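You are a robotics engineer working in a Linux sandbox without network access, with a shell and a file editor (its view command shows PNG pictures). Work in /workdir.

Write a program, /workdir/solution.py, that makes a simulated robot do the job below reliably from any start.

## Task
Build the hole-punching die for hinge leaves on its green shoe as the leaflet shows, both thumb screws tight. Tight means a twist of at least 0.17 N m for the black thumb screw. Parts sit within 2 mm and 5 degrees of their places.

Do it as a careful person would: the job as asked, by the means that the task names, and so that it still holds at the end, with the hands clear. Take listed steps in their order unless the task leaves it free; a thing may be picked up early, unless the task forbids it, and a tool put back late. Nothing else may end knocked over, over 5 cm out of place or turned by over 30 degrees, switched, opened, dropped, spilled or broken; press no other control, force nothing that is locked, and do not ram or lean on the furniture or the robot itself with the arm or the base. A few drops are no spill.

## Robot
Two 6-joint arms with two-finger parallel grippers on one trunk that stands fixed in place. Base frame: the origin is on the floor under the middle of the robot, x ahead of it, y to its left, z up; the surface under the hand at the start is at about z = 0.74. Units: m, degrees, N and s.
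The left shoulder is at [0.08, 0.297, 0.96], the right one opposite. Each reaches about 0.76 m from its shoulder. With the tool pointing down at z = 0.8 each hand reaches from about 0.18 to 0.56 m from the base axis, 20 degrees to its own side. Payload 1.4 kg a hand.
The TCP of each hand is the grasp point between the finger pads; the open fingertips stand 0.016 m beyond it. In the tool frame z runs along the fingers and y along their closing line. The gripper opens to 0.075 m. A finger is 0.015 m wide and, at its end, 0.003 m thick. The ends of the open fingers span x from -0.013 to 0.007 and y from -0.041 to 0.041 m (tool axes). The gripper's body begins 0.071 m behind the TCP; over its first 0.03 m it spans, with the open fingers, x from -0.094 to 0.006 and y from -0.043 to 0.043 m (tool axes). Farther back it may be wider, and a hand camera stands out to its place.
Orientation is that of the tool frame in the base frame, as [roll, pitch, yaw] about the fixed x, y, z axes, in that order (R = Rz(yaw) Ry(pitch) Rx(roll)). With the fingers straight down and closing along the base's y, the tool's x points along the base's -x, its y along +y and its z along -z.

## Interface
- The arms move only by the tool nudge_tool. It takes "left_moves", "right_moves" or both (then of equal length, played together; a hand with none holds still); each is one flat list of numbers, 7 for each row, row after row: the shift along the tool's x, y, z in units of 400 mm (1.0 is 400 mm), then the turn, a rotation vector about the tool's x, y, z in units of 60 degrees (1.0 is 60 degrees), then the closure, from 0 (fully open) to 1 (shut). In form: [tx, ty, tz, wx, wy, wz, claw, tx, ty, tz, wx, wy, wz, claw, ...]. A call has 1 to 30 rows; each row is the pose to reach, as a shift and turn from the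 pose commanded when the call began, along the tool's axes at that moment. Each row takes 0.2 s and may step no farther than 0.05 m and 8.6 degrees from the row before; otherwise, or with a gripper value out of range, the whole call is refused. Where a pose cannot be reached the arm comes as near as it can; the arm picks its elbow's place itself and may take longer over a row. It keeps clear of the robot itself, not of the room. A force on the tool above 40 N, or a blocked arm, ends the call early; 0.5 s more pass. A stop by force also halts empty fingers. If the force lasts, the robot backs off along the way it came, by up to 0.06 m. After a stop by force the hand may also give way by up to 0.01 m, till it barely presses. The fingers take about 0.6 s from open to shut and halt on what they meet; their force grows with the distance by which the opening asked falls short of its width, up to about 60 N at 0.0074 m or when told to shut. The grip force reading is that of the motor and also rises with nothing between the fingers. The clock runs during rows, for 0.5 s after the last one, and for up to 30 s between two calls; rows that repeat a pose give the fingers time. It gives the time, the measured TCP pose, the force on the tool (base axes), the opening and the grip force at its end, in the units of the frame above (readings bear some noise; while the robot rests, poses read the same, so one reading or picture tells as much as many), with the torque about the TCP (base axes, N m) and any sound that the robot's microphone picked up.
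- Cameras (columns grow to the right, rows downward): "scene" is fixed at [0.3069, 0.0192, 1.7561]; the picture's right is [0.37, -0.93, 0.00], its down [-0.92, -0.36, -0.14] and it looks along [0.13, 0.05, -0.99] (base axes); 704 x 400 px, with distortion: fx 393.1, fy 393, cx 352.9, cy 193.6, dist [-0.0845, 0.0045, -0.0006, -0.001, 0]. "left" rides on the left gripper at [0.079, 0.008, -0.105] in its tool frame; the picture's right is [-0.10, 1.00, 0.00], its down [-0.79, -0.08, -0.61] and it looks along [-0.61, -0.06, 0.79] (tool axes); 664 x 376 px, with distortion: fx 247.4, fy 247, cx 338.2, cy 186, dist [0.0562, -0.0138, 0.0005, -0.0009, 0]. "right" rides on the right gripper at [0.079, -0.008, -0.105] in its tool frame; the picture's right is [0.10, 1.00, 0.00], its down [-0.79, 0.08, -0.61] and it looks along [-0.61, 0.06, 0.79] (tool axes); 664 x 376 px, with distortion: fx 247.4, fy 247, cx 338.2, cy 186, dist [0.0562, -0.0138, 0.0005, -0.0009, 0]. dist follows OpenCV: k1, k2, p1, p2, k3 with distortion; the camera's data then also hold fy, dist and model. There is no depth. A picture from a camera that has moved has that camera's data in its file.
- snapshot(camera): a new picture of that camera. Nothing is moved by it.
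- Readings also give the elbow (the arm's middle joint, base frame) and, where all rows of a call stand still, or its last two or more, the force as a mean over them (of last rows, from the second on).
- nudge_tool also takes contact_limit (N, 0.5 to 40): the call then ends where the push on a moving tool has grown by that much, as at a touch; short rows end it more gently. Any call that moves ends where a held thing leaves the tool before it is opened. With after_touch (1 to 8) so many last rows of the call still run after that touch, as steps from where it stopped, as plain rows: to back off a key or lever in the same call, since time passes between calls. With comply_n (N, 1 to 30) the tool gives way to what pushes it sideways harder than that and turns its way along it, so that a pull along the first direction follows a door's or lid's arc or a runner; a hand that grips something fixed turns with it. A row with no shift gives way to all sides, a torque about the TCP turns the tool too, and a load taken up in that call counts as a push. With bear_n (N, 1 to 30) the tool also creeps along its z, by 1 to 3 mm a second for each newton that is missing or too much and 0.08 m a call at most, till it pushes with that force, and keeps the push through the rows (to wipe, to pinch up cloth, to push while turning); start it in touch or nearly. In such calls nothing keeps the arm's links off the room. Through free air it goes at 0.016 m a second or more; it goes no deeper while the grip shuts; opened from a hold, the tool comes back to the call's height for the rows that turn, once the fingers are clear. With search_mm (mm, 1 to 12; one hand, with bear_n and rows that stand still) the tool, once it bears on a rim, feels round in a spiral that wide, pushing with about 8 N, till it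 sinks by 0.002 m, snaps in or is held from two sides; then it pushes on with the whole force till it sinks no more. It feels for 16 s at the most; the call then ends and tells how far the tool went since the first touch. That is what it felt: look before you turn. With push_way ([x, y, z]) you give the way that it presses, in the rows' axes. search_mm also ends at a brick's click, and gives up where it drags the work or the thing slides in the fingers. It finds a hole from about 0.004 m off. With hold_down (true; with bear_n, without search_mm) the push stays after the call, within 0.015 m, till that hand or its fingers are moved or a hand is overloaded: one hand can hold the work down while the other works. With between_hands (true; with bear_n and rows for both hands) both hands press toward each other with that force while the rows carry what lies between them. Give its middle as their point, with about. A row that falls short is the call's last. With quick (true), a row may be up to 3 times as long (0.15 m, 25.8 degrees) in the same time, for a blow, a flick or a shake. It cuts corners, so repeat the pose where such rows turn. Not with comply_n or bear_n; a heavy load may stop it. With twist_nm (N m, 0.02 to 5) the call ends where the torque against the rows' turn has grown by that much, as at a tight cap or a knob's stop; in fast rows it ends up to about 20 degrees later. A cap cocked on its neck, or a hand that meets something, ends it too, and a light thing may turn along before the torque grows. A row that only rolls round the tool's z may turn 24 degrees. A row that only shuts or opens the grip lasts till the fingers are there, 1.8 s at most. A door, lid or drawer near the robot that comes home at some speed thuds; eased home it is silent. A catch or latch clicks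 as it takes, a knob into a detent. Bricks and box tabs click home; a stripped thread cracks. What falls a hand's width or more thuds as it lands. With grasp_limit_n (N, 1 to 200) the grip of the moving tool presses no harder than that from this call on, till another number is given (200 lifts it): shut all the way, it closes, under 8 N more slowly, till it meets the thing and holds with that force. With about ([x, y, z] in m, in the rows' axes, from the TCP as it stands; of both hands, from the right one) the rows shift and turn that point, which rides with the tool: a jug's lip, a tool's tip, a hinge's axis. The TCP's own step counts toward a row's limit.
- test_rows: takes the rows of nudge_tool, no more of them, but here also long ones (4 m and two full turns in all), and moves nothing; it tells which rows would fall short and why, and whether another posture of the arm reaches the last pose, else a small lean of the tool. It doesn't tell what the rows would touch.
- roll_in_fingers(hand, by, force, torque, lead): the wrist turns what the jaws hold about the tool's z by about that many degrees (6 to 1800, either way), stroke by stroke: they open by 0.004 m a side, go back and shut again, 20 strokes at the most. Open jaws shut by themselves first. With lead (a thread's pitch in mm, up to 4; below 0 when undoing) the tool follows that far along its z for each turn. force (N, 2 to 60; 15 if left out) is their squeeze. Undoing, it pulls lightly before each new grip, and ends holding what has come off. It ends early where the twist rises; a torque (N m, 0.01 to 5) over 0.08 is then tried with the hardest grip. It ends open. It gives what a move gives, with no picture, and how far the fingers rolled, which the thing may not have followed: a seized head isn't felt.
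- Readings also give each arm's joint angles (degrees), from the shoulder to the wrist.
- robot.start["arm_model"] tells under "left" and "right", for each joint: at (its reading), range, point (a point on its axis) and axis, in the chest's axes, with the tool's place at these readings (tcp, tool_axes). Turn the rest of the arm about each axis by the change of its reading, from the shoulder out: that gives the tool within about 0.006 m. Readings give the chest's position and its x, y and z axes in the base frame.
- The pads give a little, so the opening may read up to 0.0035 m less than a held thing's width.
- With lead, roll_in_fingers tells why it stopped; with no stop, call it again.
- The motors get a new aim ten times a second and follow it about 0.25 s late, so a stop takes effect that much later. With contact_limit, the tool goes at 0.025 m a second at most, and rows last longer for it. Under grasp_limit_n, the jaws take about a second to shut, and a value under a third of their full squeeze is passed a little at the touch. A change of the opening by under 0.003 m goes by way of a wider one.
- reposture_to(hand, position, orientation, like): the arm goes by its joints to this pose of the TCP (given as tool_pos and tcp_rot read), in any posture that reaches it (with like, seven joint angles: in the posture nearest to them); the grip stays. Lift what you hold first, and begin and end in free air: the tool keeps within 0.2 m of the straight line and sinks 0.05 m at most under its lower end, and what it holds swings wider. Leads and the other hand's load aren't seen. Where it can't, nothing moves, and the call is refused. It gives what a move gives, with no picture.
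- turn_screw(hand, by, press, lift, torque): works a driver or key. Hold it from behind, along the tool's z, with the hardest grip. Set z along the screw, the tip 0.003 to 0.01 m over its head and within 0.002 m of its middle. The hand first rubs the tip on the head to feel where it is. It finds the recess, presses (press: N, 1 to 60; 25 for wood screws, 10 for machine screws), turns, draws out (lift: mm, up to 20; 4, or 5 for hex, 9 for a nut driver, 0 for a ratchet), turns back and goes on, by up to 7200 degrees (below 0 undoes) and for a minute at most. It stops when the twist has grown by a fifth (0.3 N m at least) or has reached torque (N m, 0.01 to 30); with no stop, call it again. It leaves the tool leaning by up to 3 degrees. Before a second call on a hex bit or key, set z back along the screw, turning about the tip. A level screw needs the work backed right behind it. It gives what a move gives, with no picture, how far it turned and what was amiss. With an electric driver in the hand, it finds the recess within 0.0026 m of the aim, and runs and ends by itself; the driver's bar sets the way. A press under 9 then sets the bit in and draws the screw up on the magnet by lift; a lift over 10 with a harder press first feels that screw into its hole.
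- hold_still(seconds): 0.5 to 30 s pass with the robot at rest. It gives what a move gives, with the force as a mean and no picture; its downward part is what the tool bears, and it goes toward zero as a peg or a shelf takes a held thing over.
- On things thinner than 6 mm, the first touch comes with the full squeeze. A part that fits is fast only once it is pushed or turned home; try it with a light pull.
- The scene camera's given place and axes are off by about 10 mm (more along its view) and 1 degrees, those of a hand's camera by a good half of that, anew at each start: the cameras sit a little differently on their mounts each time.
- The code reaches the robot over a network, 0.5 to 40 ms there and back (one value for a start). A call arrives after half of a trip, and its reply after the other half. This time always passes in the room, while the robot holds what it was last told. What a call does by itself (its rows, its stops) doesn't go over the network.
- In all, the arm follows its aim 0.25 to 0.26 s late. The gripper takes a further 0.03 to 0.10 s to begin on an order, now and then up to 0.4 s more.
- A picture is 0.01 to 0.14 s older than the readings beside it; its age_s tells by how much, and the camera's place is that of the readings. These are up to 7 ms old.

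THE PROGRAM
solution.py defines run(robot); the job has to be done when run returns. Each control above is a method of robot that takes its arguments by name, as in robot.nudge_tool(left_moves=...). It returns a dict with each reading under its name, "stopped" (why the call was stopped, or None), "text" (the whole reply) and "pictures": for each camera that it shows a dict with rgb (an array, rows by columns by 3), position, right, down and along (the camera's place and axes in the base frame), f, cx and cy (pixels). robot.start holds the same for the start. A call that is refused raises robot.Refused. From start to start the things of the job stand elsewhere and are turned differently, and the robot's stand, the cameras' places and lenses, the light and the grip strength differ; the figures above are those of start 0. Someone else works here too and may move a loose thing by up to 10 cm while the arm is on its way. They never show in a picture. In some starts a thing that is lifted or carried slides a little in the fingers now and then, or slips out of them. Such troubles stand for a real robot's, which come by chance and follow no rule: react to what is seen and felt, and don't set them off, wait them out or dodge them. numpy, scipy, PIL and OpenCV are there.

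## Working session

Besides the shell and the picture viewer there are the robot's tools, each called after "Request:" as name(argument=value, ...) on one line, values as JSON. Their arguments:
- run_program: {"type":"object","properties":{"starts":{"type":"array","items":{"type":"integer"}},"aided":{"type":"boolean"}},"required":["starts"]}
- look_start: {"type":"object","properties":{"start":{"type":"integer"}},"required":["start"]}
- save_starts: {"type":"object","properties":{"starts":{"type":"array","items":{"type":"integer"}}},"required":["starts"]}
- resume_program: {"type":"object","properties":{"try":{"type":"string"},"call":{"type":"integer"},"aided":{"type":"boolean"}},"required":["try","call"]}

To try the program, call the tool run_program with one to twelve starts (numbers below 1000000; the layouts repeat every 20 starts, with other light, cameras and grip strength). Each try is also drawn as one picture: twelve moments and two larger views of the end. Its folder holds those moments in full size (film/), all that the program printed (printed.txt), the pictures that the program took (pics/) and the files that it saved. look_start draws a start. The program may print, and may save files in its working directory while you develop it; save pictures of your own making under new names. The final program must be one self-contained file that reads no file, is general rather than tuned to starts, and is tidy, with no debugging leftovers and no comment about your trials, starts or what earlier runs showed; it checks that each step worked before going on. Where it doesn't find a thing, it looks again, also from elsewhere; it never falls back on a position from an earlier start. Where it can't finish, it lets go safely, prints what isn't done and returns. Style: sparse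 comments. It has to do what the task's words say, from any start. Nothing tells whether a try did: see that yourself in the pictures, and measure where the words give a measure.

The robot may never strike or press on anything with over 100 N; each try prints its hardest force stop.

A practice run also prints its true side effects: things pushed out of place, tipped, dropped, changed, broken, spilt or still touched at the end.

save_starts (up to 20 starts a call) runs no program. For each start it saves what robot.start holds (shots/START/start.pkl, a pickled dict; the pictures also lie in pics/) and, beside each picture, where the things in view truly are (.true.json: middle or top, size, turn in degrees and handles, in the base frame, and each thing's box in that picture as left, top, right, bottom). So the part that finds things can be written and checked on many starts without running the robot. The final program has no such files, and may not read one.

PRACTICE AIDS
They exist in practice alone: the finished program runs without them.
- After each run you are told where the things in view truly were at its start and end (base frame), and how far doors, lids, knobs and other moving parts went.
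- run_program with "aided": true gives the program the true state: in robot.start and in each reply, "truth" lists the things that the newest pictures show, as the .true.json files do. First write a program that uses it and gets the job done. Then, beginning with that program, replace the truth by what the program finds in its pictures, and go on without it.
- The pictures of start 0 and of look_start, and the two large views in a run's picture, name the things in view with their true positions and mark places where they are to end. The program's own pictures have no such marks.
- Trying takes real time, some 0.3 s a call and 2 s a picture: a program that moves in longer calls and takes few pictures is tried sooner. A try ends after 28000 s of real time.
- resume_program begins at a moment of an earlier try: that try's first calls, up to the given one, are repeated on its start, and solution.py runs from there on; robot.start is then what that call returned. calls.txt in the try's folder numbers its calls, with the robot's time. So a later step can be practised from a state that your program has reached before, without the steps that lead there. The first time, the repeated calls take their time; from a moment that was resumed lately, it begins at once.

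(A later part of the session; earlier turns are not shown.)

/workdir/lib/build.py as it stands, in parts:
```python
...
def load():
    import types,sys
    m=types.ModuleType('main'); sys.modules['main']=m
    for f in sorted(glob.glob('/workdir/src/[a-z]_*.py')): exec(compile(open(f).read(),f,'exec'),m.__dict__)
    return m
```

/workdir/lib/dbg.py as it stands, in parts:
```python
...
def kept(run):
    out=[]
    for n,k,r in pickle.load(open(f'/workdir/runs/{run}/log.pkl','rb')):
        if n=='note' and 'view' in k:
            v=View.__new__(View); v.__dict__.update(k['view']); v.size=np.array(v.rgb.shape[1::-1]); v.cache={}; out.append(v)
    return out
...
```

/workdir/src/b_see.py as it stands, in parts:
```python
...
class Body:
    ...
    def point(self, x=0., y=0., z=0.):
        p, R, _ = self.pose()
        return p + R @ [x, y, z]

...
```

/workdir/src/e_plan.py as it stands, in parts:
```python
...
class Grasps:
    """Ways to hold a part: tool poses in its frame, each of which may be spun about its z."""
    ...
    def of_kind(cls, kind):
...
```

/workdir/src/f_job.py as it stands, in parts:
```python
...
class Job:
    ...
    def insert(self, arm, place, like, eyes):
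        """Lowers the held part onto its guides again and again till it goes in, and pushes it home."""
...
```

```bash
cd /workdir; cat w/s.sh; cat w/v.py; cat w/dev_solution.py; cat w/land.py; cat w/cmds.py
```

```text
#!/bin/bash
# short summary of a run
for r in "$@"; do echo "== $r"; awk '/landed/{n++} /lower/{m++} /TAKE/{c=c" "$(NF-3)} /SEEK/{s++} /TROUBLE|Error|^END|Stopped|hand:/{printf "\n  !%s\n", substr($0,1,150)} /checkpoint/{gsub(/:/,"",$0); printf "%s%s[L%d G%d%s%s] ", $2, ($3=="plate"?"P":""), n, m, c, (s?" S"s:""); n=0; m=0; c=""; s=0}' /workdir/runs/$r/out.txt | grep -v '^$'; done
# python w/v.py RUN list | RUN i,j,k [y z | kind] [half] [scale]
import sys; sys.path.insert(0,'/workdir/lib')
from dbg import *
V=kept(sys.argv[1])
if sys.argv[2]=='list': print([v.tag for v in V]); sys.exit()
idx=[]
for s in sys.argv[2].split(','):
    if s[0]=='t':
        a,b=map(float,s[1:].split('-')); idx+=[i for i,v in enumerate(V) if a<=float(v.tag.split('t')[-1])<=b]
    else: idx.append(int(s))
opt=dict(a.split('=') for a in sys.argv[3:]); half=int(opt.get('h',60)); s=int(opt.get('s',3)); ims=[]
for i in idx:
    v=V[i]; shoe=[b for b in v.bodies if b[0]=='shoe'][0]
    if 'y' in opt: at=shoe[1]+shoe[2]@[0,float(opt['y'])*MM,float(opt.get('z',10))*MM]
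    elif 'at' in opt: at=np.array(eval(opt['at']))
    elif 'tcp' in opt: at=v.tool[0]+v.tool[1]@[0,0,float(opt['tcp'])*MM]
    else: at=None
    ims.append(show(v,s if at is not None else int(opt.get('s',1)),at,(half,int(opt.get('hv',half))),opt.get('d','1')=='1',float(opt.get('g',1))))
grid(ims,int(opt.get('n',4 if at is not None else 2)))
import sys; sys.path.insert(0,'/workdir/lib')
from dbg import *
def run(robot): dev_run(robot)
import sys; sys.path.insert(0,'/workdir/w')
from cmds import *
np.set_printoptions(formatter={'float':lambda x:'%5.2f'%x})
for c in calls(sys.argv[1]):
    if float(sys.argv[2])<=c['t']<=float(sys.argv[3]) and 9<=len(c['c'])<=13 and (c['c'][-1]==c['c'][-3]).all() :
        side=c['side']; tip,_,pts,ax=forward(side,c['q']); J=jacobian(tip,pts,ax)*1000
        print('%4.0f'%c['t'],'q',c['q'].round(),'lead',c['c'][-1]-c['q'],'travel',c['c'][-1]-c['c'][-8],'Fz',c['f'][2])
print('Jx',J[0],'Jy',J[1],'Jz',J[2])
import sys; sys.path.insert(0,'/workdir/lib')
from dbg import *
def calls(run):
    """per call: side, t, rows of joint commands, reading before, reading after, felt"""
    out=[]; pose={}; q={}
    for n,k,r in pickle.load(open(f'/workdir/runs/{run}/log.pkl','rb')):
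        for s,side in (('left',1),('right',-1)):
            if n=='reposture_to' and k['hand']==s:
                pose[s]=np.array(k['position']),Rotation.from_euler('xyz',k['orientation'],degrees=True).as_matrix()
            if n=='nudge_tool' and s+'_moves' in k and s in pose:
                m=np.reshape(k[s+'_moves'],(-1,7)); p0,R0=pose[s]
                P=p0+m[:,:3]*.4@R0.T; R=R0@Rotation.from_rotvec(m[:,3:6]*60,degrees=True).as_matrix()
                c=inverse(side,P,R); before=inverse(side,p0,R0); pose[s]=P[-1],R[-1]
                out.append(dict(side=side,t=r['t'],c=c,c0=before,q0=q[s],q=np.delete(r[s+'_joint angles'],2),f=np.array(r.get(s+'_mean force',r[s+'_wrist_force'])),w=r[s+'_grip_width'],claw=m[-1,6]))
            if s+'_joint angles' in r: q[s]=np.delete(r[s+'_joint angles'],2)
    return out
if __name__=='__main__':
    np.set_printoptions(formatter={'float':lambda x:'%5.1f'%x})
    for c in calls(sys.argv[1]):
        if float(sys.argv[2])<=c['t']<=float(sys.argv[3]):
            print('%4.0f %2d n%2d'%(c['t'],c['side'],len(c['c'])),'q',c['q'],'dq',c['q']-c['q0'],'lead',c['c'][-1]-c['q'],'F',c['f'])
```

```bash
cd /workdir; head -c 5500 runs/023_start13/out.txt
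```

```text
  42 shoe [0.37 0.37]
  42 shoe []
  42 shoe []
  42 rack [0.22 0.22]
  42 tray [0.34 0.34]
  42 leaflet [0.84 0.84]
  42  found die plate [ 0.318 -0.246  0.757] lean 0.7 0.57 [0.80 0.81 0.82]
  42  found top plate [ 0.288 -0.064  0.743] lean 1.5 0.70 [0.88 0.89 0.91]
  42  found spring [0.306 0.13  0.742] lean 1.0 0.65 [0.66 0.73 0.91]
  42  found spring [0.52  0.142 0.741] lean 0.8 0.60 [0.78 0.83 0.84]
  42  found bush [ 0.468 -0.127  0.739] lean 1.5 0.60 [0.87 0.90 0.90]
  42  found bush [ 0.236 -0.209  0.74 ] lean 0.7 0.50 [0.86 0.88 0.93]
  42  found screw [0.264 0.183 0.742] lean 0.8 0.45 [0.61 0.67 0.69]
  42  found punch [0.356 0.176 0.741] lean 1.3 0.41 [0.64 0.68 0.72]
  42  found bush [0.62  0.197 0.74 ] lean 4.4 0.41 [0.69 0.75 0.77]
  42  found punch [0.233 0.145 0.741] lean 1.5 0.38 [0.58 0.59 0.77]
  42  found screw [0.552 0.039 0.74 ] lean 0.3 0.38 [0.52 0.65 0.72]
  42  found punch [0.472 0.291 0.742] lean 9.2 0.38 [0.45 0.48 0.57]
  42  found dowel [0.474 0.378 0.74 ] lean 11.0 0.35 [0 0 0]
  42  found dowel [0.454 0.414 0.739] lean 13.5 0.30 [0.15 0.36 0.49]
  42  found pillar [0.449 0.379 0.739] lean 1.3 0.21 [0.12 0.47 0.60]
  42  found pillar [0.45  0.314 0.739] lean 1.9 0.26 [0.09 0.15 0.72]
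  42 SEEK [dowel punch plate] [ 0.471  0.378  0.750]
  94  found dowel [0.419 0.467 0.739] lean 80.6 0.50 [0.16 0.29 0.62]
  94 SEEK [punch plate] [ 0.660  0.420  0.740]
 107 SEEK [punch plate] [ 0.660  0.210  0.740]
 116 SEEK [punch plate] [ 0.660  0.000  0.740]
 132 SEEK [punch plate] [ 0.660 -0.210  0.740]
 141  found punch plate [ 0.534 -0.348  0.751] lean 25.9 0.52 [0 0.60]
[checkpoint survey: call 66 t=140.7 cpu=85]
 141 TAKE dowel [0.454 0.414 0.739] lean 13.4 arm 0 cost 1.94 1.02 tilt 8.75
 147    look [0.47] dowel [0.453 0.413 0.739] lean 13.5
 151    lower [ 1.1 -1.0 12.6]
 154    lower [ 0.8 -0.5 12.5]
 156    lower [ 0.7 -0.2 12.4]
 159    lower [ 0.7 -0.2 12.4]
 159    look [0.09] dowel [0.453 0.413 0.739] lean 13.5
 160    grip 0.20
 163 TROUBLE the dowel is not where it should be
 163 SEEK [dowel] [ 0.457  0.411  0.750]
 189  found dowel [0.384 0.468 0.743] lean 87.2 0.61 [0.29 0.32 0.76]
 189 TAKE dowel [0.384 0.468 0.744] lean 89.9 arm 0 cost 30.22 0.43 tilt 0.34
 206    look [0.68] dowel [0.384 0.468 0.744] lean 90.0
 209    lower [-2.1 -1.0  5.0]
 212    lower [-0.3 -0.7  4.8]
 214    lower [-1.1 -0.7  4.6]
 217    lower [-0.8  0.4  4.3]
 217    look [0.55] dowel [0.384 0.468 0.744] lean 90.0
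 218    grip 0.10
 222 TROUBLE the dowel is not where it should be
 222 SEEK [dowel] [ 0.402  0.468  0.750]
 249  found dowel [0.384 0.466 0.743] lean 90.7 0.59 [0.39 0.48 0.60]
 249 TAKE dowel [0.418 0.467 0.742] lean 85.3 arm 0 cost 30.81 0.75 tilt 4.70
 264    look [0.59] dowel [0.418 0.467 0.742] lean 85.3
 267    lower [-3.0 -1.7  5.0]
 270    lower [-2.7 -1.3  5.2]
 272    lower [-0.4 -0.0  4.9]
 275    lower [-0.3  0.0  4.9]
 275    look [0.51] dowel [0.418 0.467 0.742] lean 85.4
 277    grip 0.00
 280 TROUBLE the dowel is not where it should be
 280 SEEK [dowel] [ 0.436  0.467  0.750]
 305  found dowel [0.348 0.467 0.744] lean 91.2 0.59 [0.41 0.42 0.52]
 305 TAKE dowel [0.385 0.467 0.744] lean 90.0 arm 0 cost 32.18 0.72 tilt 7.46
 319    look [0.78] dowel [0.384 0.468 0.744] lean 90.0
 322    lower [-1.7 -1.7  4.8]
 324    lower [-1.7 -0.0  4.7]
 327    lower [ 1.1  0.5  4.6]
 330    lower [ 3.8  1.5  4.7]
 330    look [0.65] dowel [0.385 0.468 0.744] lean 90.0
 331    grip 0.10
 334 TROUBLE the dowel is not where it should be
 334 SEEK [dowel] [ 0.403  0.468  0.750]
 361  found dowel [0.386 0.466 0.743] lean 91.5 0.61 [0.23 0.48 0.56]
 361 TAKE dowel [0.348 0.468 0.744] lean 90.0 arm 0 cost 30.49 0.48 tilt 7.52
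 375    look [0.68] dowel [0.348 0.468 0.744] lean 90.0
 378    lower [-1.9 -1.0  3.5]
 380    lower [-1.9 -1.0  3.4]
 383    lower [-0.6 -0.4  3.7]
 386    lower [ 0.0  0.4  3.5]
 386    look [0.60] dowel [0.348 0.468 0.744] lean 90.0
 387    grip 0.10
 390 TROUBLE the dowel is not where it should be
 390 SEEK [dowel] [ 0.366  0.468  0.750]
 417  found dowel [0.422 0.466 0.742] lean 90.2 0.59 [0.37 0.55 0.58]
 417 TAKE dowel [0.386 0.468 0.744] lean 90.0 arm 0 cost 30.19 0.57 tilt 0.07
 431    look [0.70] dowel [0.386 0.468 0.744] lean 90.0
 434    lower [-3.6 -2.1  3.3]
 436    lower [ 0.3  0.4  3.3]
 439    lower [-0.8  0.7  3.4]
 442    lower [ 0.7 -0.9  3.0]
 442    look [0.61] dowel [0.386 0.468 0.744] lean 90.0
 443    grip 0.00
 446 TROUBLE the dowel is not where it should be
 446 SEEK [dowel] [ 0.403  0.468  0.750]
 473  found dowel [0.459 0.465 0.743] lean 88.8 0.61 [0.12 0.54 0.61]
 473 TAKE dowel [0.459 0.465 0.744] lean 90.0 arm 0 cost 33.37 0.38 tilt 0.10
 488    look [0.63] dowel [0.46  0.467 0.744] lean 90.0
 491    lower [-2.5 -1.8  4.2]
 494    lower [-1.4 -0.4  4.3]
 496    lower [ 0.2  0.1  4.1]
 499    lower [ 3.4  1.3  4.4]
 499    look [0.51] dowel [0.46  0.467 0.744] lean 90.0
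 500    grip 0.10
 504 TROUBLE the dowel is not where it should be
 504 SEEK [dowel] [ 0.478  0.466  0.750]
 530  found dowel [0.46  0.465 0.744] lean 91.0 0.56 [0.35 0.43 0.44]
 530 SEEK [dowel] [ 0.660  0.420  0.740]
 541  found dowel [0.588 0.466 0.743] lean 92.6 0.52 [0.17 0.34]
 541 SEEK [dowel] [ 0.606  0.466  0.750]
 564  found dowel [0.524 0.464 0.738] lean 85.6 0.48 [0.26 0.34 0.54]
 564 TAKE dowel [0.422 0.466 0.744] lean 90.1 arm 0 cost 33.35 0.62 tilt 0.27
 577    look [0.55] dowel [0.422 0.468 0.744] lean 90.1
 580    lower [-0.3 -0.2  4.1]
 583    lower 
```

```bash
cd /workdir; python w/v.py 023_start13 t42-100 n=3; python - <<'E'
import sys; sys.path.insert(0,'/workdir/lib')
from dbg import *
V=kept('023_start13')
print([v.tag for v in V[:24]])
import json,glob
for f in glob.glob('/workdir/shots/13/*.true.json')+glob.glob('/workdir/shots/13/pics/*scene*.true.json'):
    for t in json.load(open(f)):
        print(t['name'],t.get('centre'),t.get('tilt'),t.get('yaw'),t.get('size'))
    break
E
```

```text
['0 r t42', '1 l t42', '2 r t42', '3 r t42', '4 l t42', '5 r t42', '6 r t42', '7 l t42', '8 r t42', '9 l t42', '10 l t42', '11 l t42', '12 l t94', '13 l t94', '14 l t94', '15 l t94', '16 l t107', '17 l t107', '18 l t116', '19 l t116', '20 l t132', '21 r t132', '22 r t141', '23 r t141']Traceback (most recent call last):
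  File "<stdin>", line 8, in <module>
TypeError: string indices must be integers, not 'str'
```

View /workdir/w/a.png

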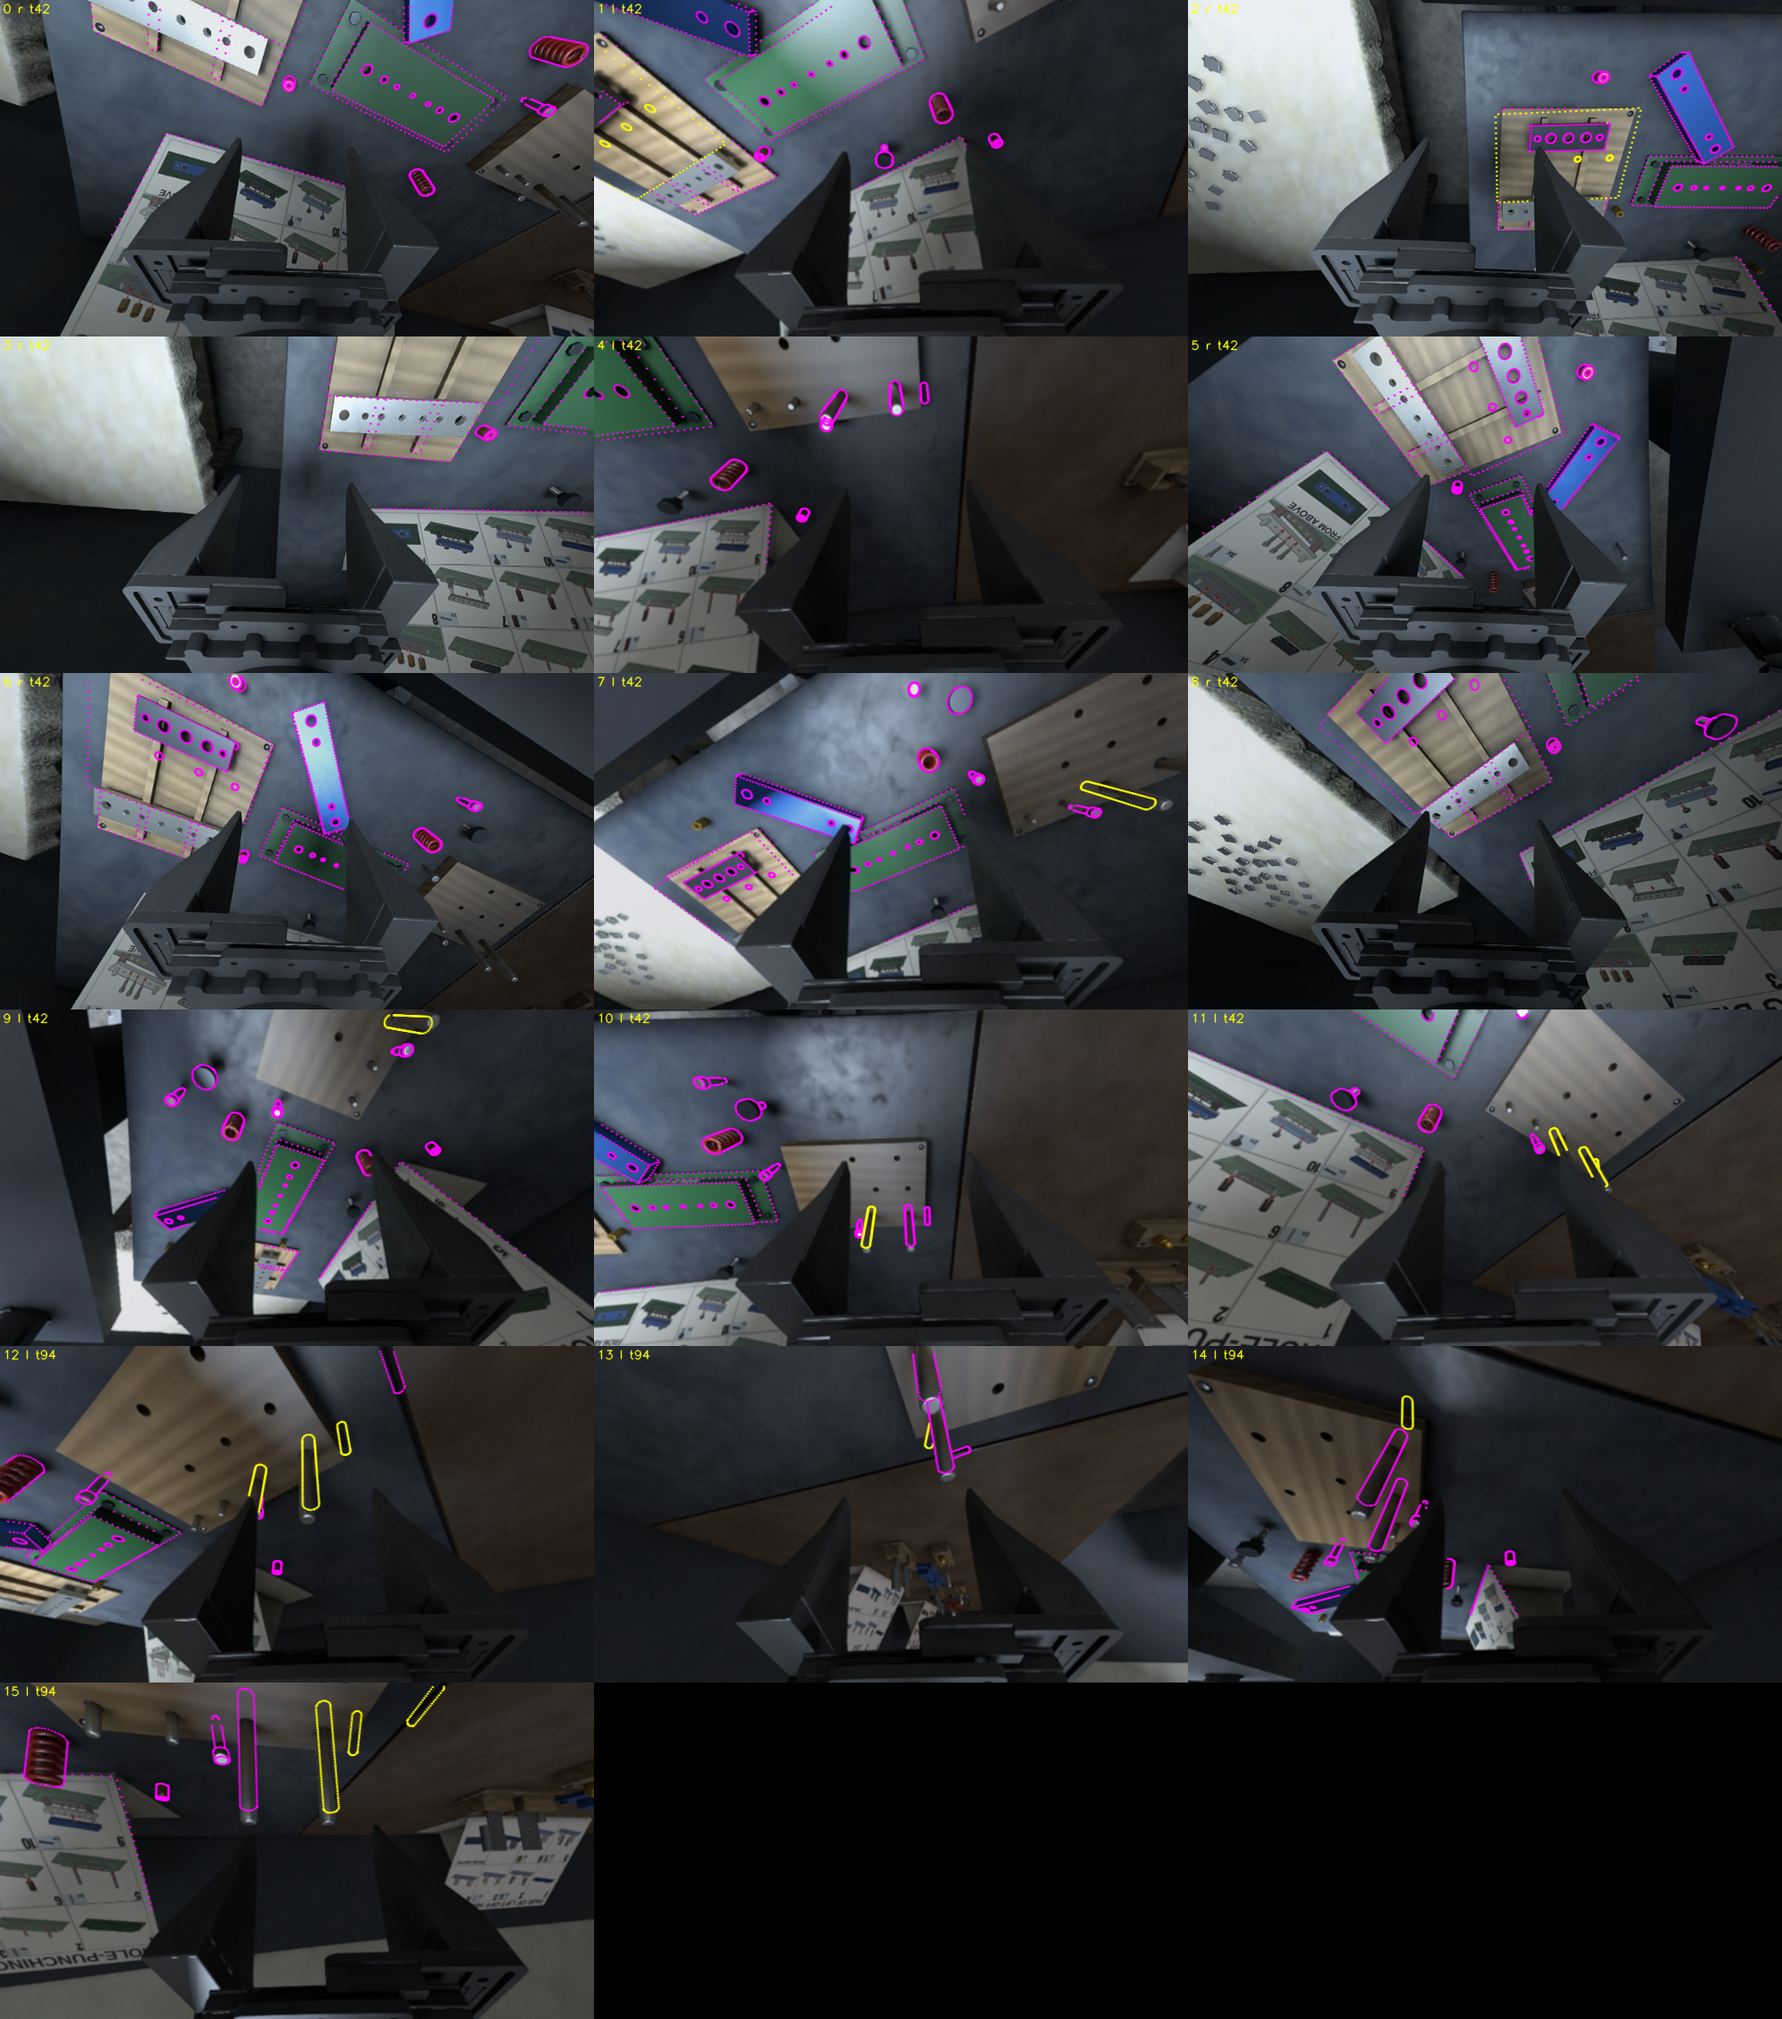

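```bash
cd /workdir; grep -n "SWING" runs/023_start19/out.txt; awk '/SWING/{n++} n>=2' runs/023_start19/out.txt | head -30; echo; grep -E "TAKE|PUT|TROUBLE" runs/023_start18/out.txt | tail -32 | cut -c1-170
```

```text
412:1504 SWING 0 7.22 12 0.00

 773 TAKE pillar [0.429 0.28  0.749] lean 0.2 arm 0 cost 0.43 0.00 tilt 0.18
 786  PUT cost 0.00 True foot [-0.9 -0.  87.4] axis [-0. -0.] sd [1.5 0.4 0.5]
 812 TAKE pillar [0.427 0.34  0.749] lean 0.3 arm 0 cost 1.65 0.41 tilt 22.31
 821  PUT cost 0.84 True foot [29.2 -0.  80.8] axis [22.4  0. ] sd [1.4 0.4 0.7]
 859 TAKE spring [0.298 0.015 0.741] lean 0.3 arm 0 cost 1.05 0.05 tilt 7.68
 870  PUT cost 0.10 True foot [ 0.4 -0.  46.2] axis [ 7.5 -0. ] sd [0.8 0.2 0.5]
 892 TAKE spring [0.546 0.001 0.74 ] lean 0.5 arm 1 cost 2.37 0.74 tilt 29.68
 908  PUT cost 0.74 True foot [13.3  0.  42.6] axis [30.1  0. ] sd [0.8 0.2 0.5]
 933 TAKE punch plate [ 0.393 -0.282  0.757] lean 0.3 arm 1 cost 3.17 0.76 tilt 0.35
 943  PUT cost 0.29 True foot [-1.2 -0.  16.2] axis [-0.1 -0. ] sd [0.5 0.2 0.4]
 977 TAKE punch [0.347 0.132 0.74 ] lean 0.3 arm 0 cost 3.95 0.05 tilt 7.81
 994  PUT cost 0.76 True foot [ 8.  -0.  49.2] axis [ 7.4 -0. ] sd [0.9 0.3 0.5]
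1024 TAKE punch [0.386 0.387 0.74 ] lean 0.4 arm 0 cost 4.16 0.05 tilt 7.72
1036  PUT cost 17.34 [ 0.328  0.257  0.749] foot [ 8.6 -0.  47.8] axis [7.6 0. ] sd [0.9 0.3 0.5]
1064 TAKE punch [0.327 0.257 0.75 ] lean 1.3 arm 0 cost 4.19 0.06 tilt 8.71
1073  PUT cost 17.36 [ 0.328  0.257  0.749] foot [ 7.8 -0.  48.5] axis [ 7.3 -0. ] sd [1.  0.3 0.5]
1096 TAKE punch [0.328 0.257 0.75 ] lean 1.9 arm 0 cost 4.21 0.07 tilt 9.39
1105  PUT cost 17.37 [ 0.328  0.257  0.749] foot [ 6.8  0.  48.3] axis [7. 0.] sd [1.  0.3 0.5]
1129 TAKE punch [0.328 0.257 0.75 ] lean 1.4 arm 0 cost 4.37 0.00 tilt 1.43
1138  PUT cost 17.53 [ 0.328  0.257  0.749] foot [-4.7  0.  48.6] axis [-0.6  0. ] sd [1.  0.3 0.5]
1162 TAKE punch [0.327 0.257 0.75 ] lean 0.5 arm 0 cost 4.38 0.00 tilt 0.48
1171  PUT cost 1.05 True foot [-4.8  0.  49.8] axis [-0.3 -0. ] sd [1.  0.3 0.5]
1201 TROUBLE it cannot be reached
1201 TROUBLE it cannot be reached
1201 TROUBLE it cannot be reached
1201 TROUBLE it cannot be reached
1201 TROUBLE it cannot be reached
1201 TROUBLE it cannot be reached
1201 TROUBLE it cannot be reached
1201 TROUBLE it cannot be reached
1201 TROUBLE it cannot be reached
1201 TROUBLE it cannot be reached
```

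```bash
cd /workdir; grep -E "TAKE|PUT|TROUBLE" runs/023_start4/out.txt | sed -n 18,60p | cut -c1-170; echo;  grep -E "TAKE|PUT|TROUBLE" runs/023_start7/out.txt | tail -36 | cut -c1-170
```

```text
 491  PUT cost 0.74 True foot [11.6  0.  42.5] axis [30.1 -0. ] sd [0.8 0.2 0.5]
 517 TAKE spring [0.38  0.033 0.741] lean 0.3 arm 1 cost 1.44 0.31 tilt 14.74
 529  PUT cost 0.19 True foot [ 4.6  0.  45. ] axis [15.2 -0. ] sd [0.9 0.2 0.5]
 552 TAKE punch plate [ 0.531 -0.368  0.758] lean 0.2 arm 1 cost 6.28 1.03 tilt 14.92
 568  PUT cost 2.77 True foot [-5.8  0.  18.5] axis [-15.1  -0. ] sd [0.5 0.2 0.5]
 602 TAKE punch [ 0.495 -0.112  0.74 ] lean 0.4 arm 1 cost 7.55 1.14 tilt 37.26
 619  PUT cost 1.13 True foot [25.9  0.  44.7] axis [37.2  0. ] sd [0.8 0.3 0.7]
 640 TAKE punch [0.429 0.214 0.74 ] lean 0.0 arm 0 cost 8.64 1.15 tilt 37.49
 650  PUT cost 3.38 True foot [25.6 -0.  43.4] axis [37.2  0. ] sd [0.8 0.3 0.7]
 650 TROUBLE a pose is out of reach
 650  PUT cost 7.38 True foot [25.6 -0.  43.4] axis [37.2  0. ] sd [0.8 0.3 0.7]
 650 TROUBLE a pose is out of reach
 650  PUT cost 11.38 True foot [25.6 -0.  43.4] axis [37.2  0. ] sd [0.8 0.3 0.7]
 650 TROUBLE a pose is out of reach
 650  PUT cost 15.38 True foot [25.6 -0.  43.4] axis [37.2  0. ] sd [0.8 0.3 0.7]
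 650 TROUBLE a pose is out of reach
 650  PUT cost 19.38 True foot [25.6 -0.  43.4] axis [37.2  0. ] sd [0.8 0.3 0.7]
 650 TROUBLE a pose is out of reach
 650  PUT cost 23.38 True foot [25.6 -0.  43.4] axis [37.2  0. ] sd [0.8 0.3 0.7]
 650 TROUBLE a pose is out of reach
 650  PUT cost 24.80 [ 0.554  0.262  0.749] foot [25.6 -0.  43.4] axis [37.2  0. ] sd [0.8 0.3 0.7]
 689 TAKE punch [0.554 0.263 0.749] lean 1.3 arm 0 cost 10.53 1.09 tilt 36.24
 697  PUT cost 24.85 [ 0.554  0.262  0.749] foot [25.8 -0.  43. ] axis [37.9 -0. ] sd [0.9 0.3 0.8]
 718 TAKE punch [0.554 0.263 0.749] lean 1.5 arm 0 cost 9.94 1.60 tilt 43.74
 729  PUT cost 25.32 [ 0.554  0.262  0.749] foot [30.8 -0.  40.7] axis [44.8  0. ] sd [0.9 0.3 0.9]
 753 TAKE punch [0.554 0.263 0.749] lean 0.6 arm 0 cost 10.12 1.19 tilt 37.31
 762  PUT cost 24.85 [ 0.554  0.262  0.749] foot [26.3 -0.  43.3] axis [37.7 -0. ] sd [0.9 0.3 0.8]
 784 TAKE punch [0.554 0.264 0.749] lean 0.8 arm 0 cost 10.07 1.20 tilt 38.33
 792  PUT cost 24.88 [ 0.554  0.262  0.749] foot [27.3 -0.  42.4] axis [38.  0.] sd [0.9 0.3 0.8]
 828 TAKE punch [0.553 0.263 0.749] lean 1.7 arm 0 cost 9.27 1.06 tilt 35.99
 843  PUT cost 24.88 [ 0.554  0.262  0.749] foot [26.9 -0.  43.5] axis [37.9  0. ] sd [0.9 0.3 0.8]
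 869 TAKE punch [0.553 0.263 0.75 ] lean 0.7 arm 0 cost 10.40 1.38 tilt 38.24
 884  PUT cost 24.85 [ 0.554  0.262  0.749] foot [26.2 -0.  43.1] axis [37.6  0. ] sd [0.9 0.3 0.8]
 912 TAKE punch [0.554 0.263 0.75 ] lean 1.5 arm 0 cost 9.72 1.83 tilt 45.48
 927  PUT cost 25.36 [ 0.554  0.262  0.749] foot [31.  -0.  39.4] axis [45.1  0. ] sd [0.9 0.3 0.9]
 954 TAKE punch [0.553 0.263 0.75 ] lean 0.8 arm 0 cost 10.80 1.41 tilt 37.02
 966  PUT cost 24.87 [ 0.554  0.262  0.750] foot [27.2 -0.  45.3] axis [37.6 -0. ] sd [0.9 0.3 0.8]

 415 TAKE pillar [0.493 0.322 0.749] lean 0.4 arm 0 cost 0.52 0.05 tilt 7.65
 431  PUT cost 0.05 True foot [ 8.9 -0.  86.5] axis [7.4 0. ] sd [1.5 0.4 0.5]
 458 TAKE pillar [0.494 0.383 0.749] lean 1.0 arm 0 cost 1.47 0.44 tilt 23.13
 469  PUT cost 0.63 True foot [29.  -0.  80.4] axis [22.6  0. ] sd [1.4 0.4 0.8]
 521 TAKE spring [ 0.334 -0.072  0.74 ] lean 0.4 arm 0 cost 1.39 0.39 tilt 7.85
 538  PUT cost 0.05 True foot [ 0.7 -0.  47.9] axis [7.7 0. ] sd [1.  0.2 0.5]
 568 TAKE spring [0.563 0.073 0.74 ] lean 0.7 arm 0 cost 1.97 0.43 tilt 21.94
 577  PUT cost 0.62 True foot [ 9.  -0.  45.9] axis [22.9  0. ] sd [0.9 0.2 0.5]
 610 TAKE punch plate [ 0.443 -0.241  0.758] lean 0.5 arm 1 cost 6.92 0.83 tilt 15.04
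 619  PUT cost 0.71 True foot [-9.8  0.  22.4] axis [14.8 -0. ] sd [0.6 0.2 0.5]
 646 TAKE punch [0.328 0.145 0.741] lean 0.4 arm 0 cost 4.96 0.04 tilt 7.19
 662  PUT cost 1.83 True foot [ 8.1 -0.  49.2] axis [ 7.4 -0. ] sd [0.9 0.3 0.5]
 683 TAKE punch [0.265 0.306 0.74 ] lean 0.1 arm 0 cost 4.96 0.00 tilt 0.13
 698  PUT cost 18.12 [ 0.391  0.305  0.750] foot [ 1.2  0.  48.4] axis [-0.7  0. ] sd [0.9 0.3 0.6]
 728 TAKE punch [0.391 0.305 0.75 ] lean 0.2 arm 0 cost 4.96 0.00 tilt 0.18
 736  PUT cost 18.12 [ 0.391  0.305  0.750] foot [ 3.6 -0.  48.7] axis [-0.1  0. ] sd [1.  0.3 0.5]
 756 TAKE punch [0.39  0.304 0.75 ] lean 1.9 arm 0 cost 5.11 0.02 tilt 1.89
 765  PUT cost 18.12 [ 0.443  0.284  0.750] foot [-5.  -0.  48.6] axis [-0.4  0. ] sd [1.  0.3 0.5]
 799 TAKE punch [0.443 0.283 0.75 ] lean 0.7 arm 0 cost 5.09 0.00 tilt 0.67
 808  PUT cost 18.12 [ 0.443  0.284  0.750] foot [-4.6 -0.  48.2] axis [-0.2  0. ] sd [1.  0.2 0.5]
 828 TAKE punch [0.443 0.284 0.75 ] lean 0.6 arm 0 cost 5.09 0.01 tilt 0.55
 837  PUT cost 1.79 True foot [-3.2 -0.  49.5] axis [-0.1  0. ] sd [1.  0.3 0.5]
 867 TAKE punch [ 0.322 -0.02   0.741] lean 0.4 arm 0 cost 5.94 0.27 tilt 14.94
 871 TROUBLE the arm fell short
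 871 TAKE punch [ 0.322 -0.02   0.741] lean 0.4 arm 1 cost 6.16 0.18 tilt 14.61
 886  PUT cost 5.05 True foot [10.6  0.  49.4] axis [14.9 -0. ] sd [1.  0.3 0.5]
 911 TROUBLE it cannot be reached
 911 TROUBLE it cannot be reached
 911 TROUBLE it cannot be reached
 911 TROUBLE it cannot be reached
 911 TROUBLE it cannot be reached
 911 TROUBLE it cannot be reached
 911 TROUBLE it cannot be reached
 911 TROUBLE it cannot be reached
 911 TROUBLE it cannot be reached
 911 TROUBLE it cannot be reached
```

```bash
cd /workdir; sed -n 412,440p runs/023_start19/out.txt | cut -c1-170; ls runs/023_start18/*.pkl runs/023_start7/*.pkl runs/023_start4/*.pkl | tr '\n' ' '; grep checkpoint runs/023_start18/out.txt | tail -3;  grep checkpoint runs/023_start7/out.txt | tail -4; grep checkpoint runs/023_start4/out.txt | tail -2
```

```text
1504 SWING 0 7.22 12 0.00
1510    look [0.72] screw [0.444 0.117 0.817] lean 0.6
1512    lower [-0.1  1.2 -0.0]
1525    look [0.62] screw [0.444 0.117 0.817] lean 0.6
1532    stroke [-0.6 46.0 55.3] 0.04 [ 4.5 -3.1  2.4]
1541    look [0.64] screw [0.444 0.117 0.817] lean 0.6
1548    stroke [-0.7 46.0 55.0] 0.08 [ 4.5 -3.0  2.2]
1557    look [0.64] screw [0.444 0.117 0.817] lean 0.5
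1564    stroke [-0.9 45.9 54.5] 0.05 [ 4.5 -2.8  2.8]
1573    look [0.66] screw [0.444 0.117 0.816] lean 0.6
1581    stroke [-1.1 45.9 54.3] 0.06 [ 4.0 -2.5  2.3]
1589    look [0.66] screw [0.444 0.117 0.816] lean 0.5
1597    stroke [-1.1 46.0 53.9] 0.11 [ 4.2 -2.8  2.0]
1605    look [0.70] screw [0.444 0.117 0.816] lean 0.5
1613    stroke [-1.1 46.0 53.5] 0.06 [ 4.5 -2.6  2.8]
1621    look [0.68] screw [0.444 0.117 0.815] lean 0.6
1629    stroke [-1.0 46.0 53.0] 0.04 [ 4.3 -2.9  2.3]
1638    look [0.65] screw [0.444 0.117 0.814] lean 0.6
1645    stroke [-1.0 45.9 52.4] 0.09 [ 3.9 -3.2  2.6]
1654    look [0.65] screw [0.444 0.117 0.814] lean 0.7
1661    stroke [-1.1 45.9 52.2] 0.06 [ 4.4 -2.7  2.4]
1670    look [0.67] screw [0.444 0.117 0.814] lean 0.7
1677    stroke [-1.2 46.0 51.8] 0.07 [ 4.0 -2.8  2.9]
1686    look [0.65] screw [0.444 0.117 0.813] lean 0.8
1694    stroke [-1.2 46.2 51.4] 0.09 [ 4.3 -2.5  2.3]
1702    look [0.68] screw [0.444 0.117 0.813] lean 1.0
1710    stroke [-1.3 46.3 51.0] 0.08 [ 4.4 -2.9  2.5]
1718    look [0.66] screw [0.444 0.117 0.813] lean 0.9
1726    stroke [-1.5 46.3 50.9] 0.29 [ 5.1 -0.3  2.3]
runs/023_start18/ck_250.pkl runs/023_start18/ck_275.pkl runs/023_start18/ck_304.pkl runs/023_start18/ck_333.pkl runs/023_start18/ck_355.pkl runs/023_start18/ck_376.pkl runs/023_start18/ck_397.pkl runs/023_start18/ck_424.pkl runs/023_start18/ck_456.pkl runs/023_start18/ck_478.pkl runs/023_start18/ck_501.pkl runs/023_start18/ck_526.pkl runs/023_start18/ck_554.pkl runs/023_start18/ck_662.pkl runs/023_start18/log.pkl runs/023_start4/ck_107.pkl runs/023_start4/ck_140.pkl runs/023_start4/ck_168.pkl runs/023_start4/ck_187.pkl runs/023_start4/ck_209.pkl runs/023_start4/ck_239.pkl runs/023_start4/ck_273.pkl runs/023_start4/ck_296.pkl runs/023_start4/ck_318.pkl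 runs/023_start4/ck_347.pkl runs/023_start4/ck_369.pkl runs/023_start4/ck_42.pkl runs/023_start4/ck_70.pkl runs/023_start4/log.pkl runs/023_start7/ck_110.pkl runs/023_start7/ck_144.pkl runs/023_start7/ck_189.pkl runs/023_start7/ck_229.pkl runs/023_start7/ck_265.pkl runs/023_start7/ck_28.pkl runs/023_start7/ck_290.pkl runs/023_start7/ck_328.pkl runs/023_start7/ck_357.pkl runs/023_start7/ck_381.pkl runs/023_start7/ck_404.pkl runs/023_start7/ck_426.pkl runs/023_start7/ck_532.pkl runs/023_start7/ck_560.pkl runs/023_start7/ck_68.pkl runs/023_start7/log.pkl [checkpoint punch plate at 0 mm: call 526 t=976.7 cpu=134]
[checkpoint punch at 0 mm: call 554 t=1024.1 cpu=140]
[checkpoint punch at 26 mm: call 662 t=1201.3 cpu=187]
[checkpoint punch plate at 0 mm: call 404 t=646.1 cpu=77]
[checkpoint punch at 0 mm: call 426 t=683.3 cpu=81]
[checkpoint punch at 26 mm: call 532 t=867.4 cpu=126]
[checkpoint punch at -26 mm: call 560 t=910.8 cpu=131]
[checkpoint punch plate at 0 mm: call 347 t=601.5 cpu=75]
[checkpoint punch at 0 mm: call 369 t=640.0 cpu=78]
```

```bash
cd /workdir; sed -n 441,462p runs/023_start19/out.txt | cut -c1-170; python w/v.py 023_start19 t1700-1800 y=46 z=80 h=70 s=3 n=4 g=1.6
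```

```text
1734    look [0.19] screw [0.444 0.117 0.813] lean 0.9
1734 TROUBLE the screw is not where it should be
[checkpoint screw at 46 mm: call 925 t=1734.4 cpu=206]
1734 SEEK [screw] [ 0.444  0.117  0.750]
1772  found screw [0.466 0.129 0.762] lean 5.3 0.21 [0 0.03 0.30]
1772 SEEK [screw] [ 0.466  0.131  0.750]
1809  found screw [0.451 0.067 0.832] lean 9.2 0.23 [0.11 0.17 0.26]
1809 SEEK [screw] [ 0.660  0.420  0.740]
1824  found screw [0.595 0.469 0.74 ] lean 12.8 0.29 [0.01 0.16]
1824 SEEK [screw] [ 0.660  0.210  0.740]
1833 SEEK [screw] [ 0.660  0.000  0.740]
1851 SEEK [screw] [ 0.660 -0.210  0.740]
1860  found screw [ 0.546 -0.266  0.746] lean 7.3 0.25 [0 0.12]
1860 SEEK [screw] [ 0.660 -0.420  0.740]
1869  found screw [ 0.519 -0.377  0.74 ] lean 7.5 0.21 [0 0.14]
1869 SEEK [screw] [ 0.270  0.420  0.740]
1880  found screw [0.194 0.31  0.74 ] lean 9.6 0.21 [0 0.15]
1880 SEEK [screw] [ 0.270  0.210  0.740]
1902 SEEK [screw] [ 0.270  0.000  0.740]
1932 SEEK [screw] [ 0.270 -0.210  0.740]
1952 SEEK [screw] [ 0.270 -0.420  0.740]
1970 SEEK [screw] [ 0.470  0.420  0.740]
```

View /workdir/w/a.png

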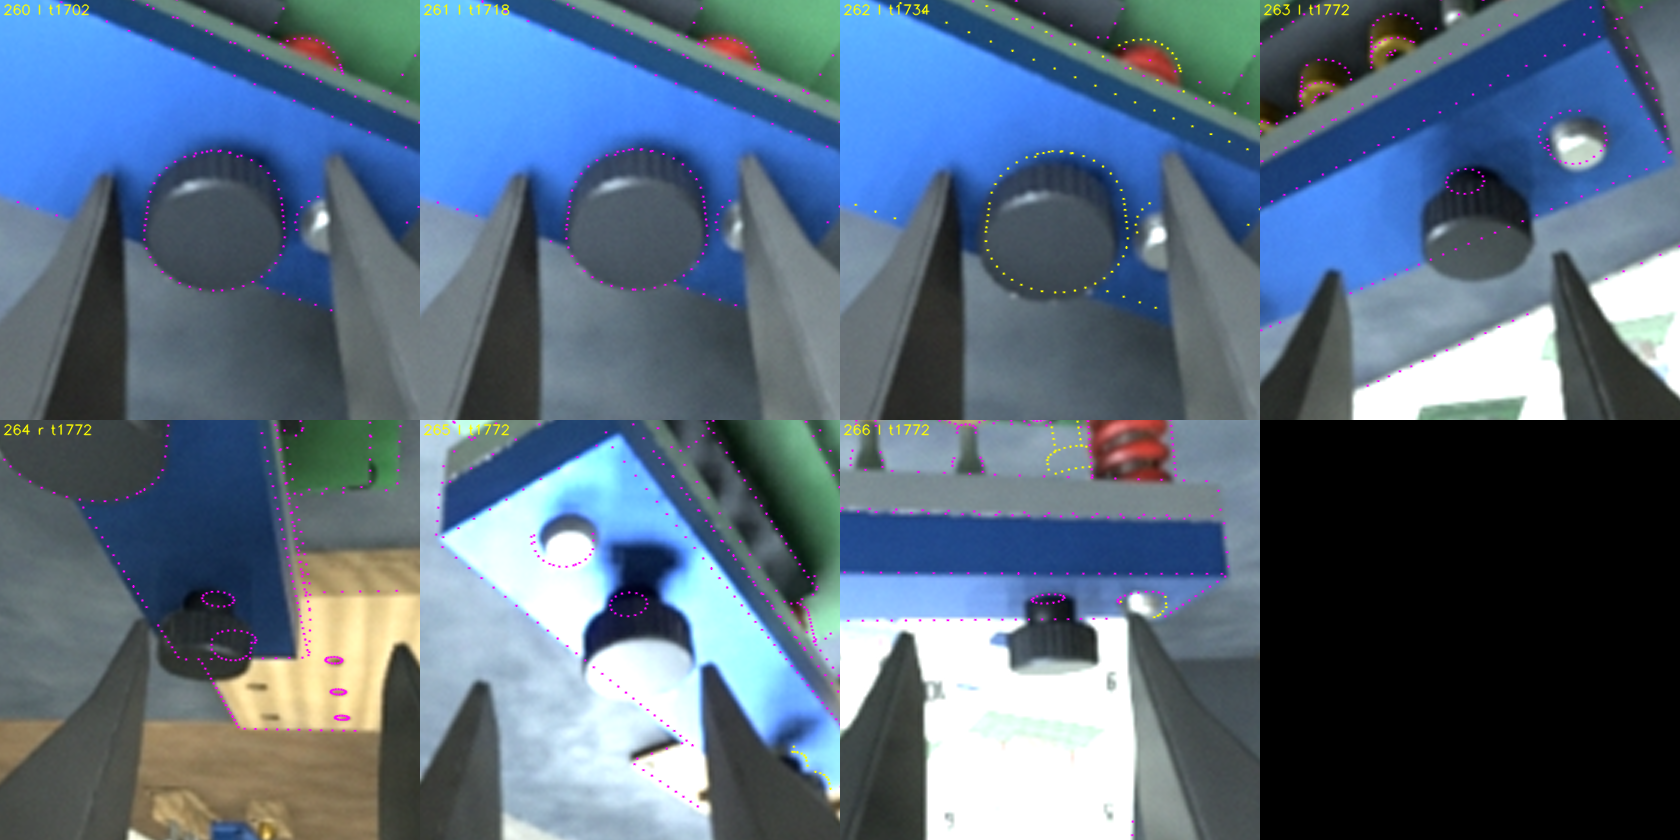

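```bash
cd /workdir; cat > w/ck.py <<'E'
import sys; sys.path.insert(0,'/workdir/lib')
from dbg import *
def load_ck(run,n):
    n,job=pickle.load(open(f'/workdir/runs/{run}/ck_{n}.pkl','rb'))
    for b in job.world.bodies: b.shape=SHAPES[b.kind]
    job.grasps={kind: Grasps.of_kind(kind) for kind, *_ in STEPS}
    return job
E
python - <<'E'
import sys; sys.path.insert(0,'/workdir/w')
from ck import *
for run,n in (('023_start18',662),('023_start7',560)):
    job=load_ck(run,n)
    for b in job.world.bodies:
        if not b.seat: print(b.kind,b.p,'axis',b.R[:,2],'y',b.R[:,1], 'mid',b.point(*b.shape.centre))
E
python w/v.py 023_start18 t0-60 at=.433,.124,.745 h=60 s=2 n=6 g=1.3; cp w/a.png w/b.png;  python w/v.py 023_start7 t0-60 at=.66,0,.76 h=120 hv=90 s=1 n=6; python - <<'E'
import cv2,numpy as np
a=cv2.imread('/workdir/w/b.png');b=cv2.imread('/workdir/w/a.png'); cv2.imwrite('/workdir/w/a.png',np.vstack([a[:480],b[:360]]))
E
```

```text
shoe [ 0.406 -0.017  0.762] axis [-0.  0.  1.] y [-0.025  1.    -0.   ] mid [ 0.406 -0.017  0.751]
rack [0.38  0.264 0.763] axis [0.004 0.002 1.   ] y [-0.026  1.    -0.002] mid [0.379 0.264 0.752]
tray [ 0.403 -0.287  0.759] axis [0.001 0.    1.   ] y [-0.028  1.    -0.   ] mid [ 0.403 -0.287  0.75 ]
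leaflet [ 0.633 -0.016  0.741] axis [0.036 0.001 0.999] y [-0.063  0.998  0.001] mid [ 0.777 -0.007  0.867]
top plate [ 0.563 -0.339  0.744] axis [ 0.078 -0.002  0.997] y [-0.645 -0.763  0.049] mid [ 0.563 -0.339  0.751]
screw [0.259 0.101 0.741] axis [ 0.002 -0.007  1.   ] y [-0.014  1.     0.007] mid [0.259 0.1   0.76 ]
screw [0.255 0.155 0.741] axis [-0.    -0.006  1.   ] y [0.01  1.    0.006] mid [0.255 0.155 0.76 ]
punch [0.43  0.12  0.743] axis [ 0.016  0.992 -0.128] y [-1.     0.013 -0.019] mid [0.43 0.14 0.74]
shoe [0.459 0.027 0.762] axis [0. 0. 1.] y [ 0.014  1.    -0.   ] mid [0.459 0.027 0.751]
rack [0.444 0.309 0.764] axis [0.005 0.002 1.   ] y [ 0.014  1.    -0.002] mid [0.444 0.309 0.753]
tray [ 0.445 -0.243  0.759] axis [0.001 0.001 1.   ] y [ 0.011  1.    -0.001] mid [ 0.445 -0.243  0.75 ]
leaflet [0.661 0.101 0.743] axis [ 0.036 -0.006  0.999] y [0.137 0.991 0.001] mid [0.804 0.081 0.87 ]
top plate [ 0.579 -0.142  0.743] axis [0.225 0.032 0.974] y [-0.146  0.989  0.001] mid [ 0.581 -0.142  0.751]
screw [0.285 0.058 0.741] axis [ 0.009 -0.01   1.   ] y [-0.001  1.     0.01 ] mid [0.285 0.058 0.761]
screw [0.508 0.109 0.745] axis [ 0.001 -0.001  1.   ] y [0.023 1.    0.001] mid [0.508 0.109 0.764]
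```

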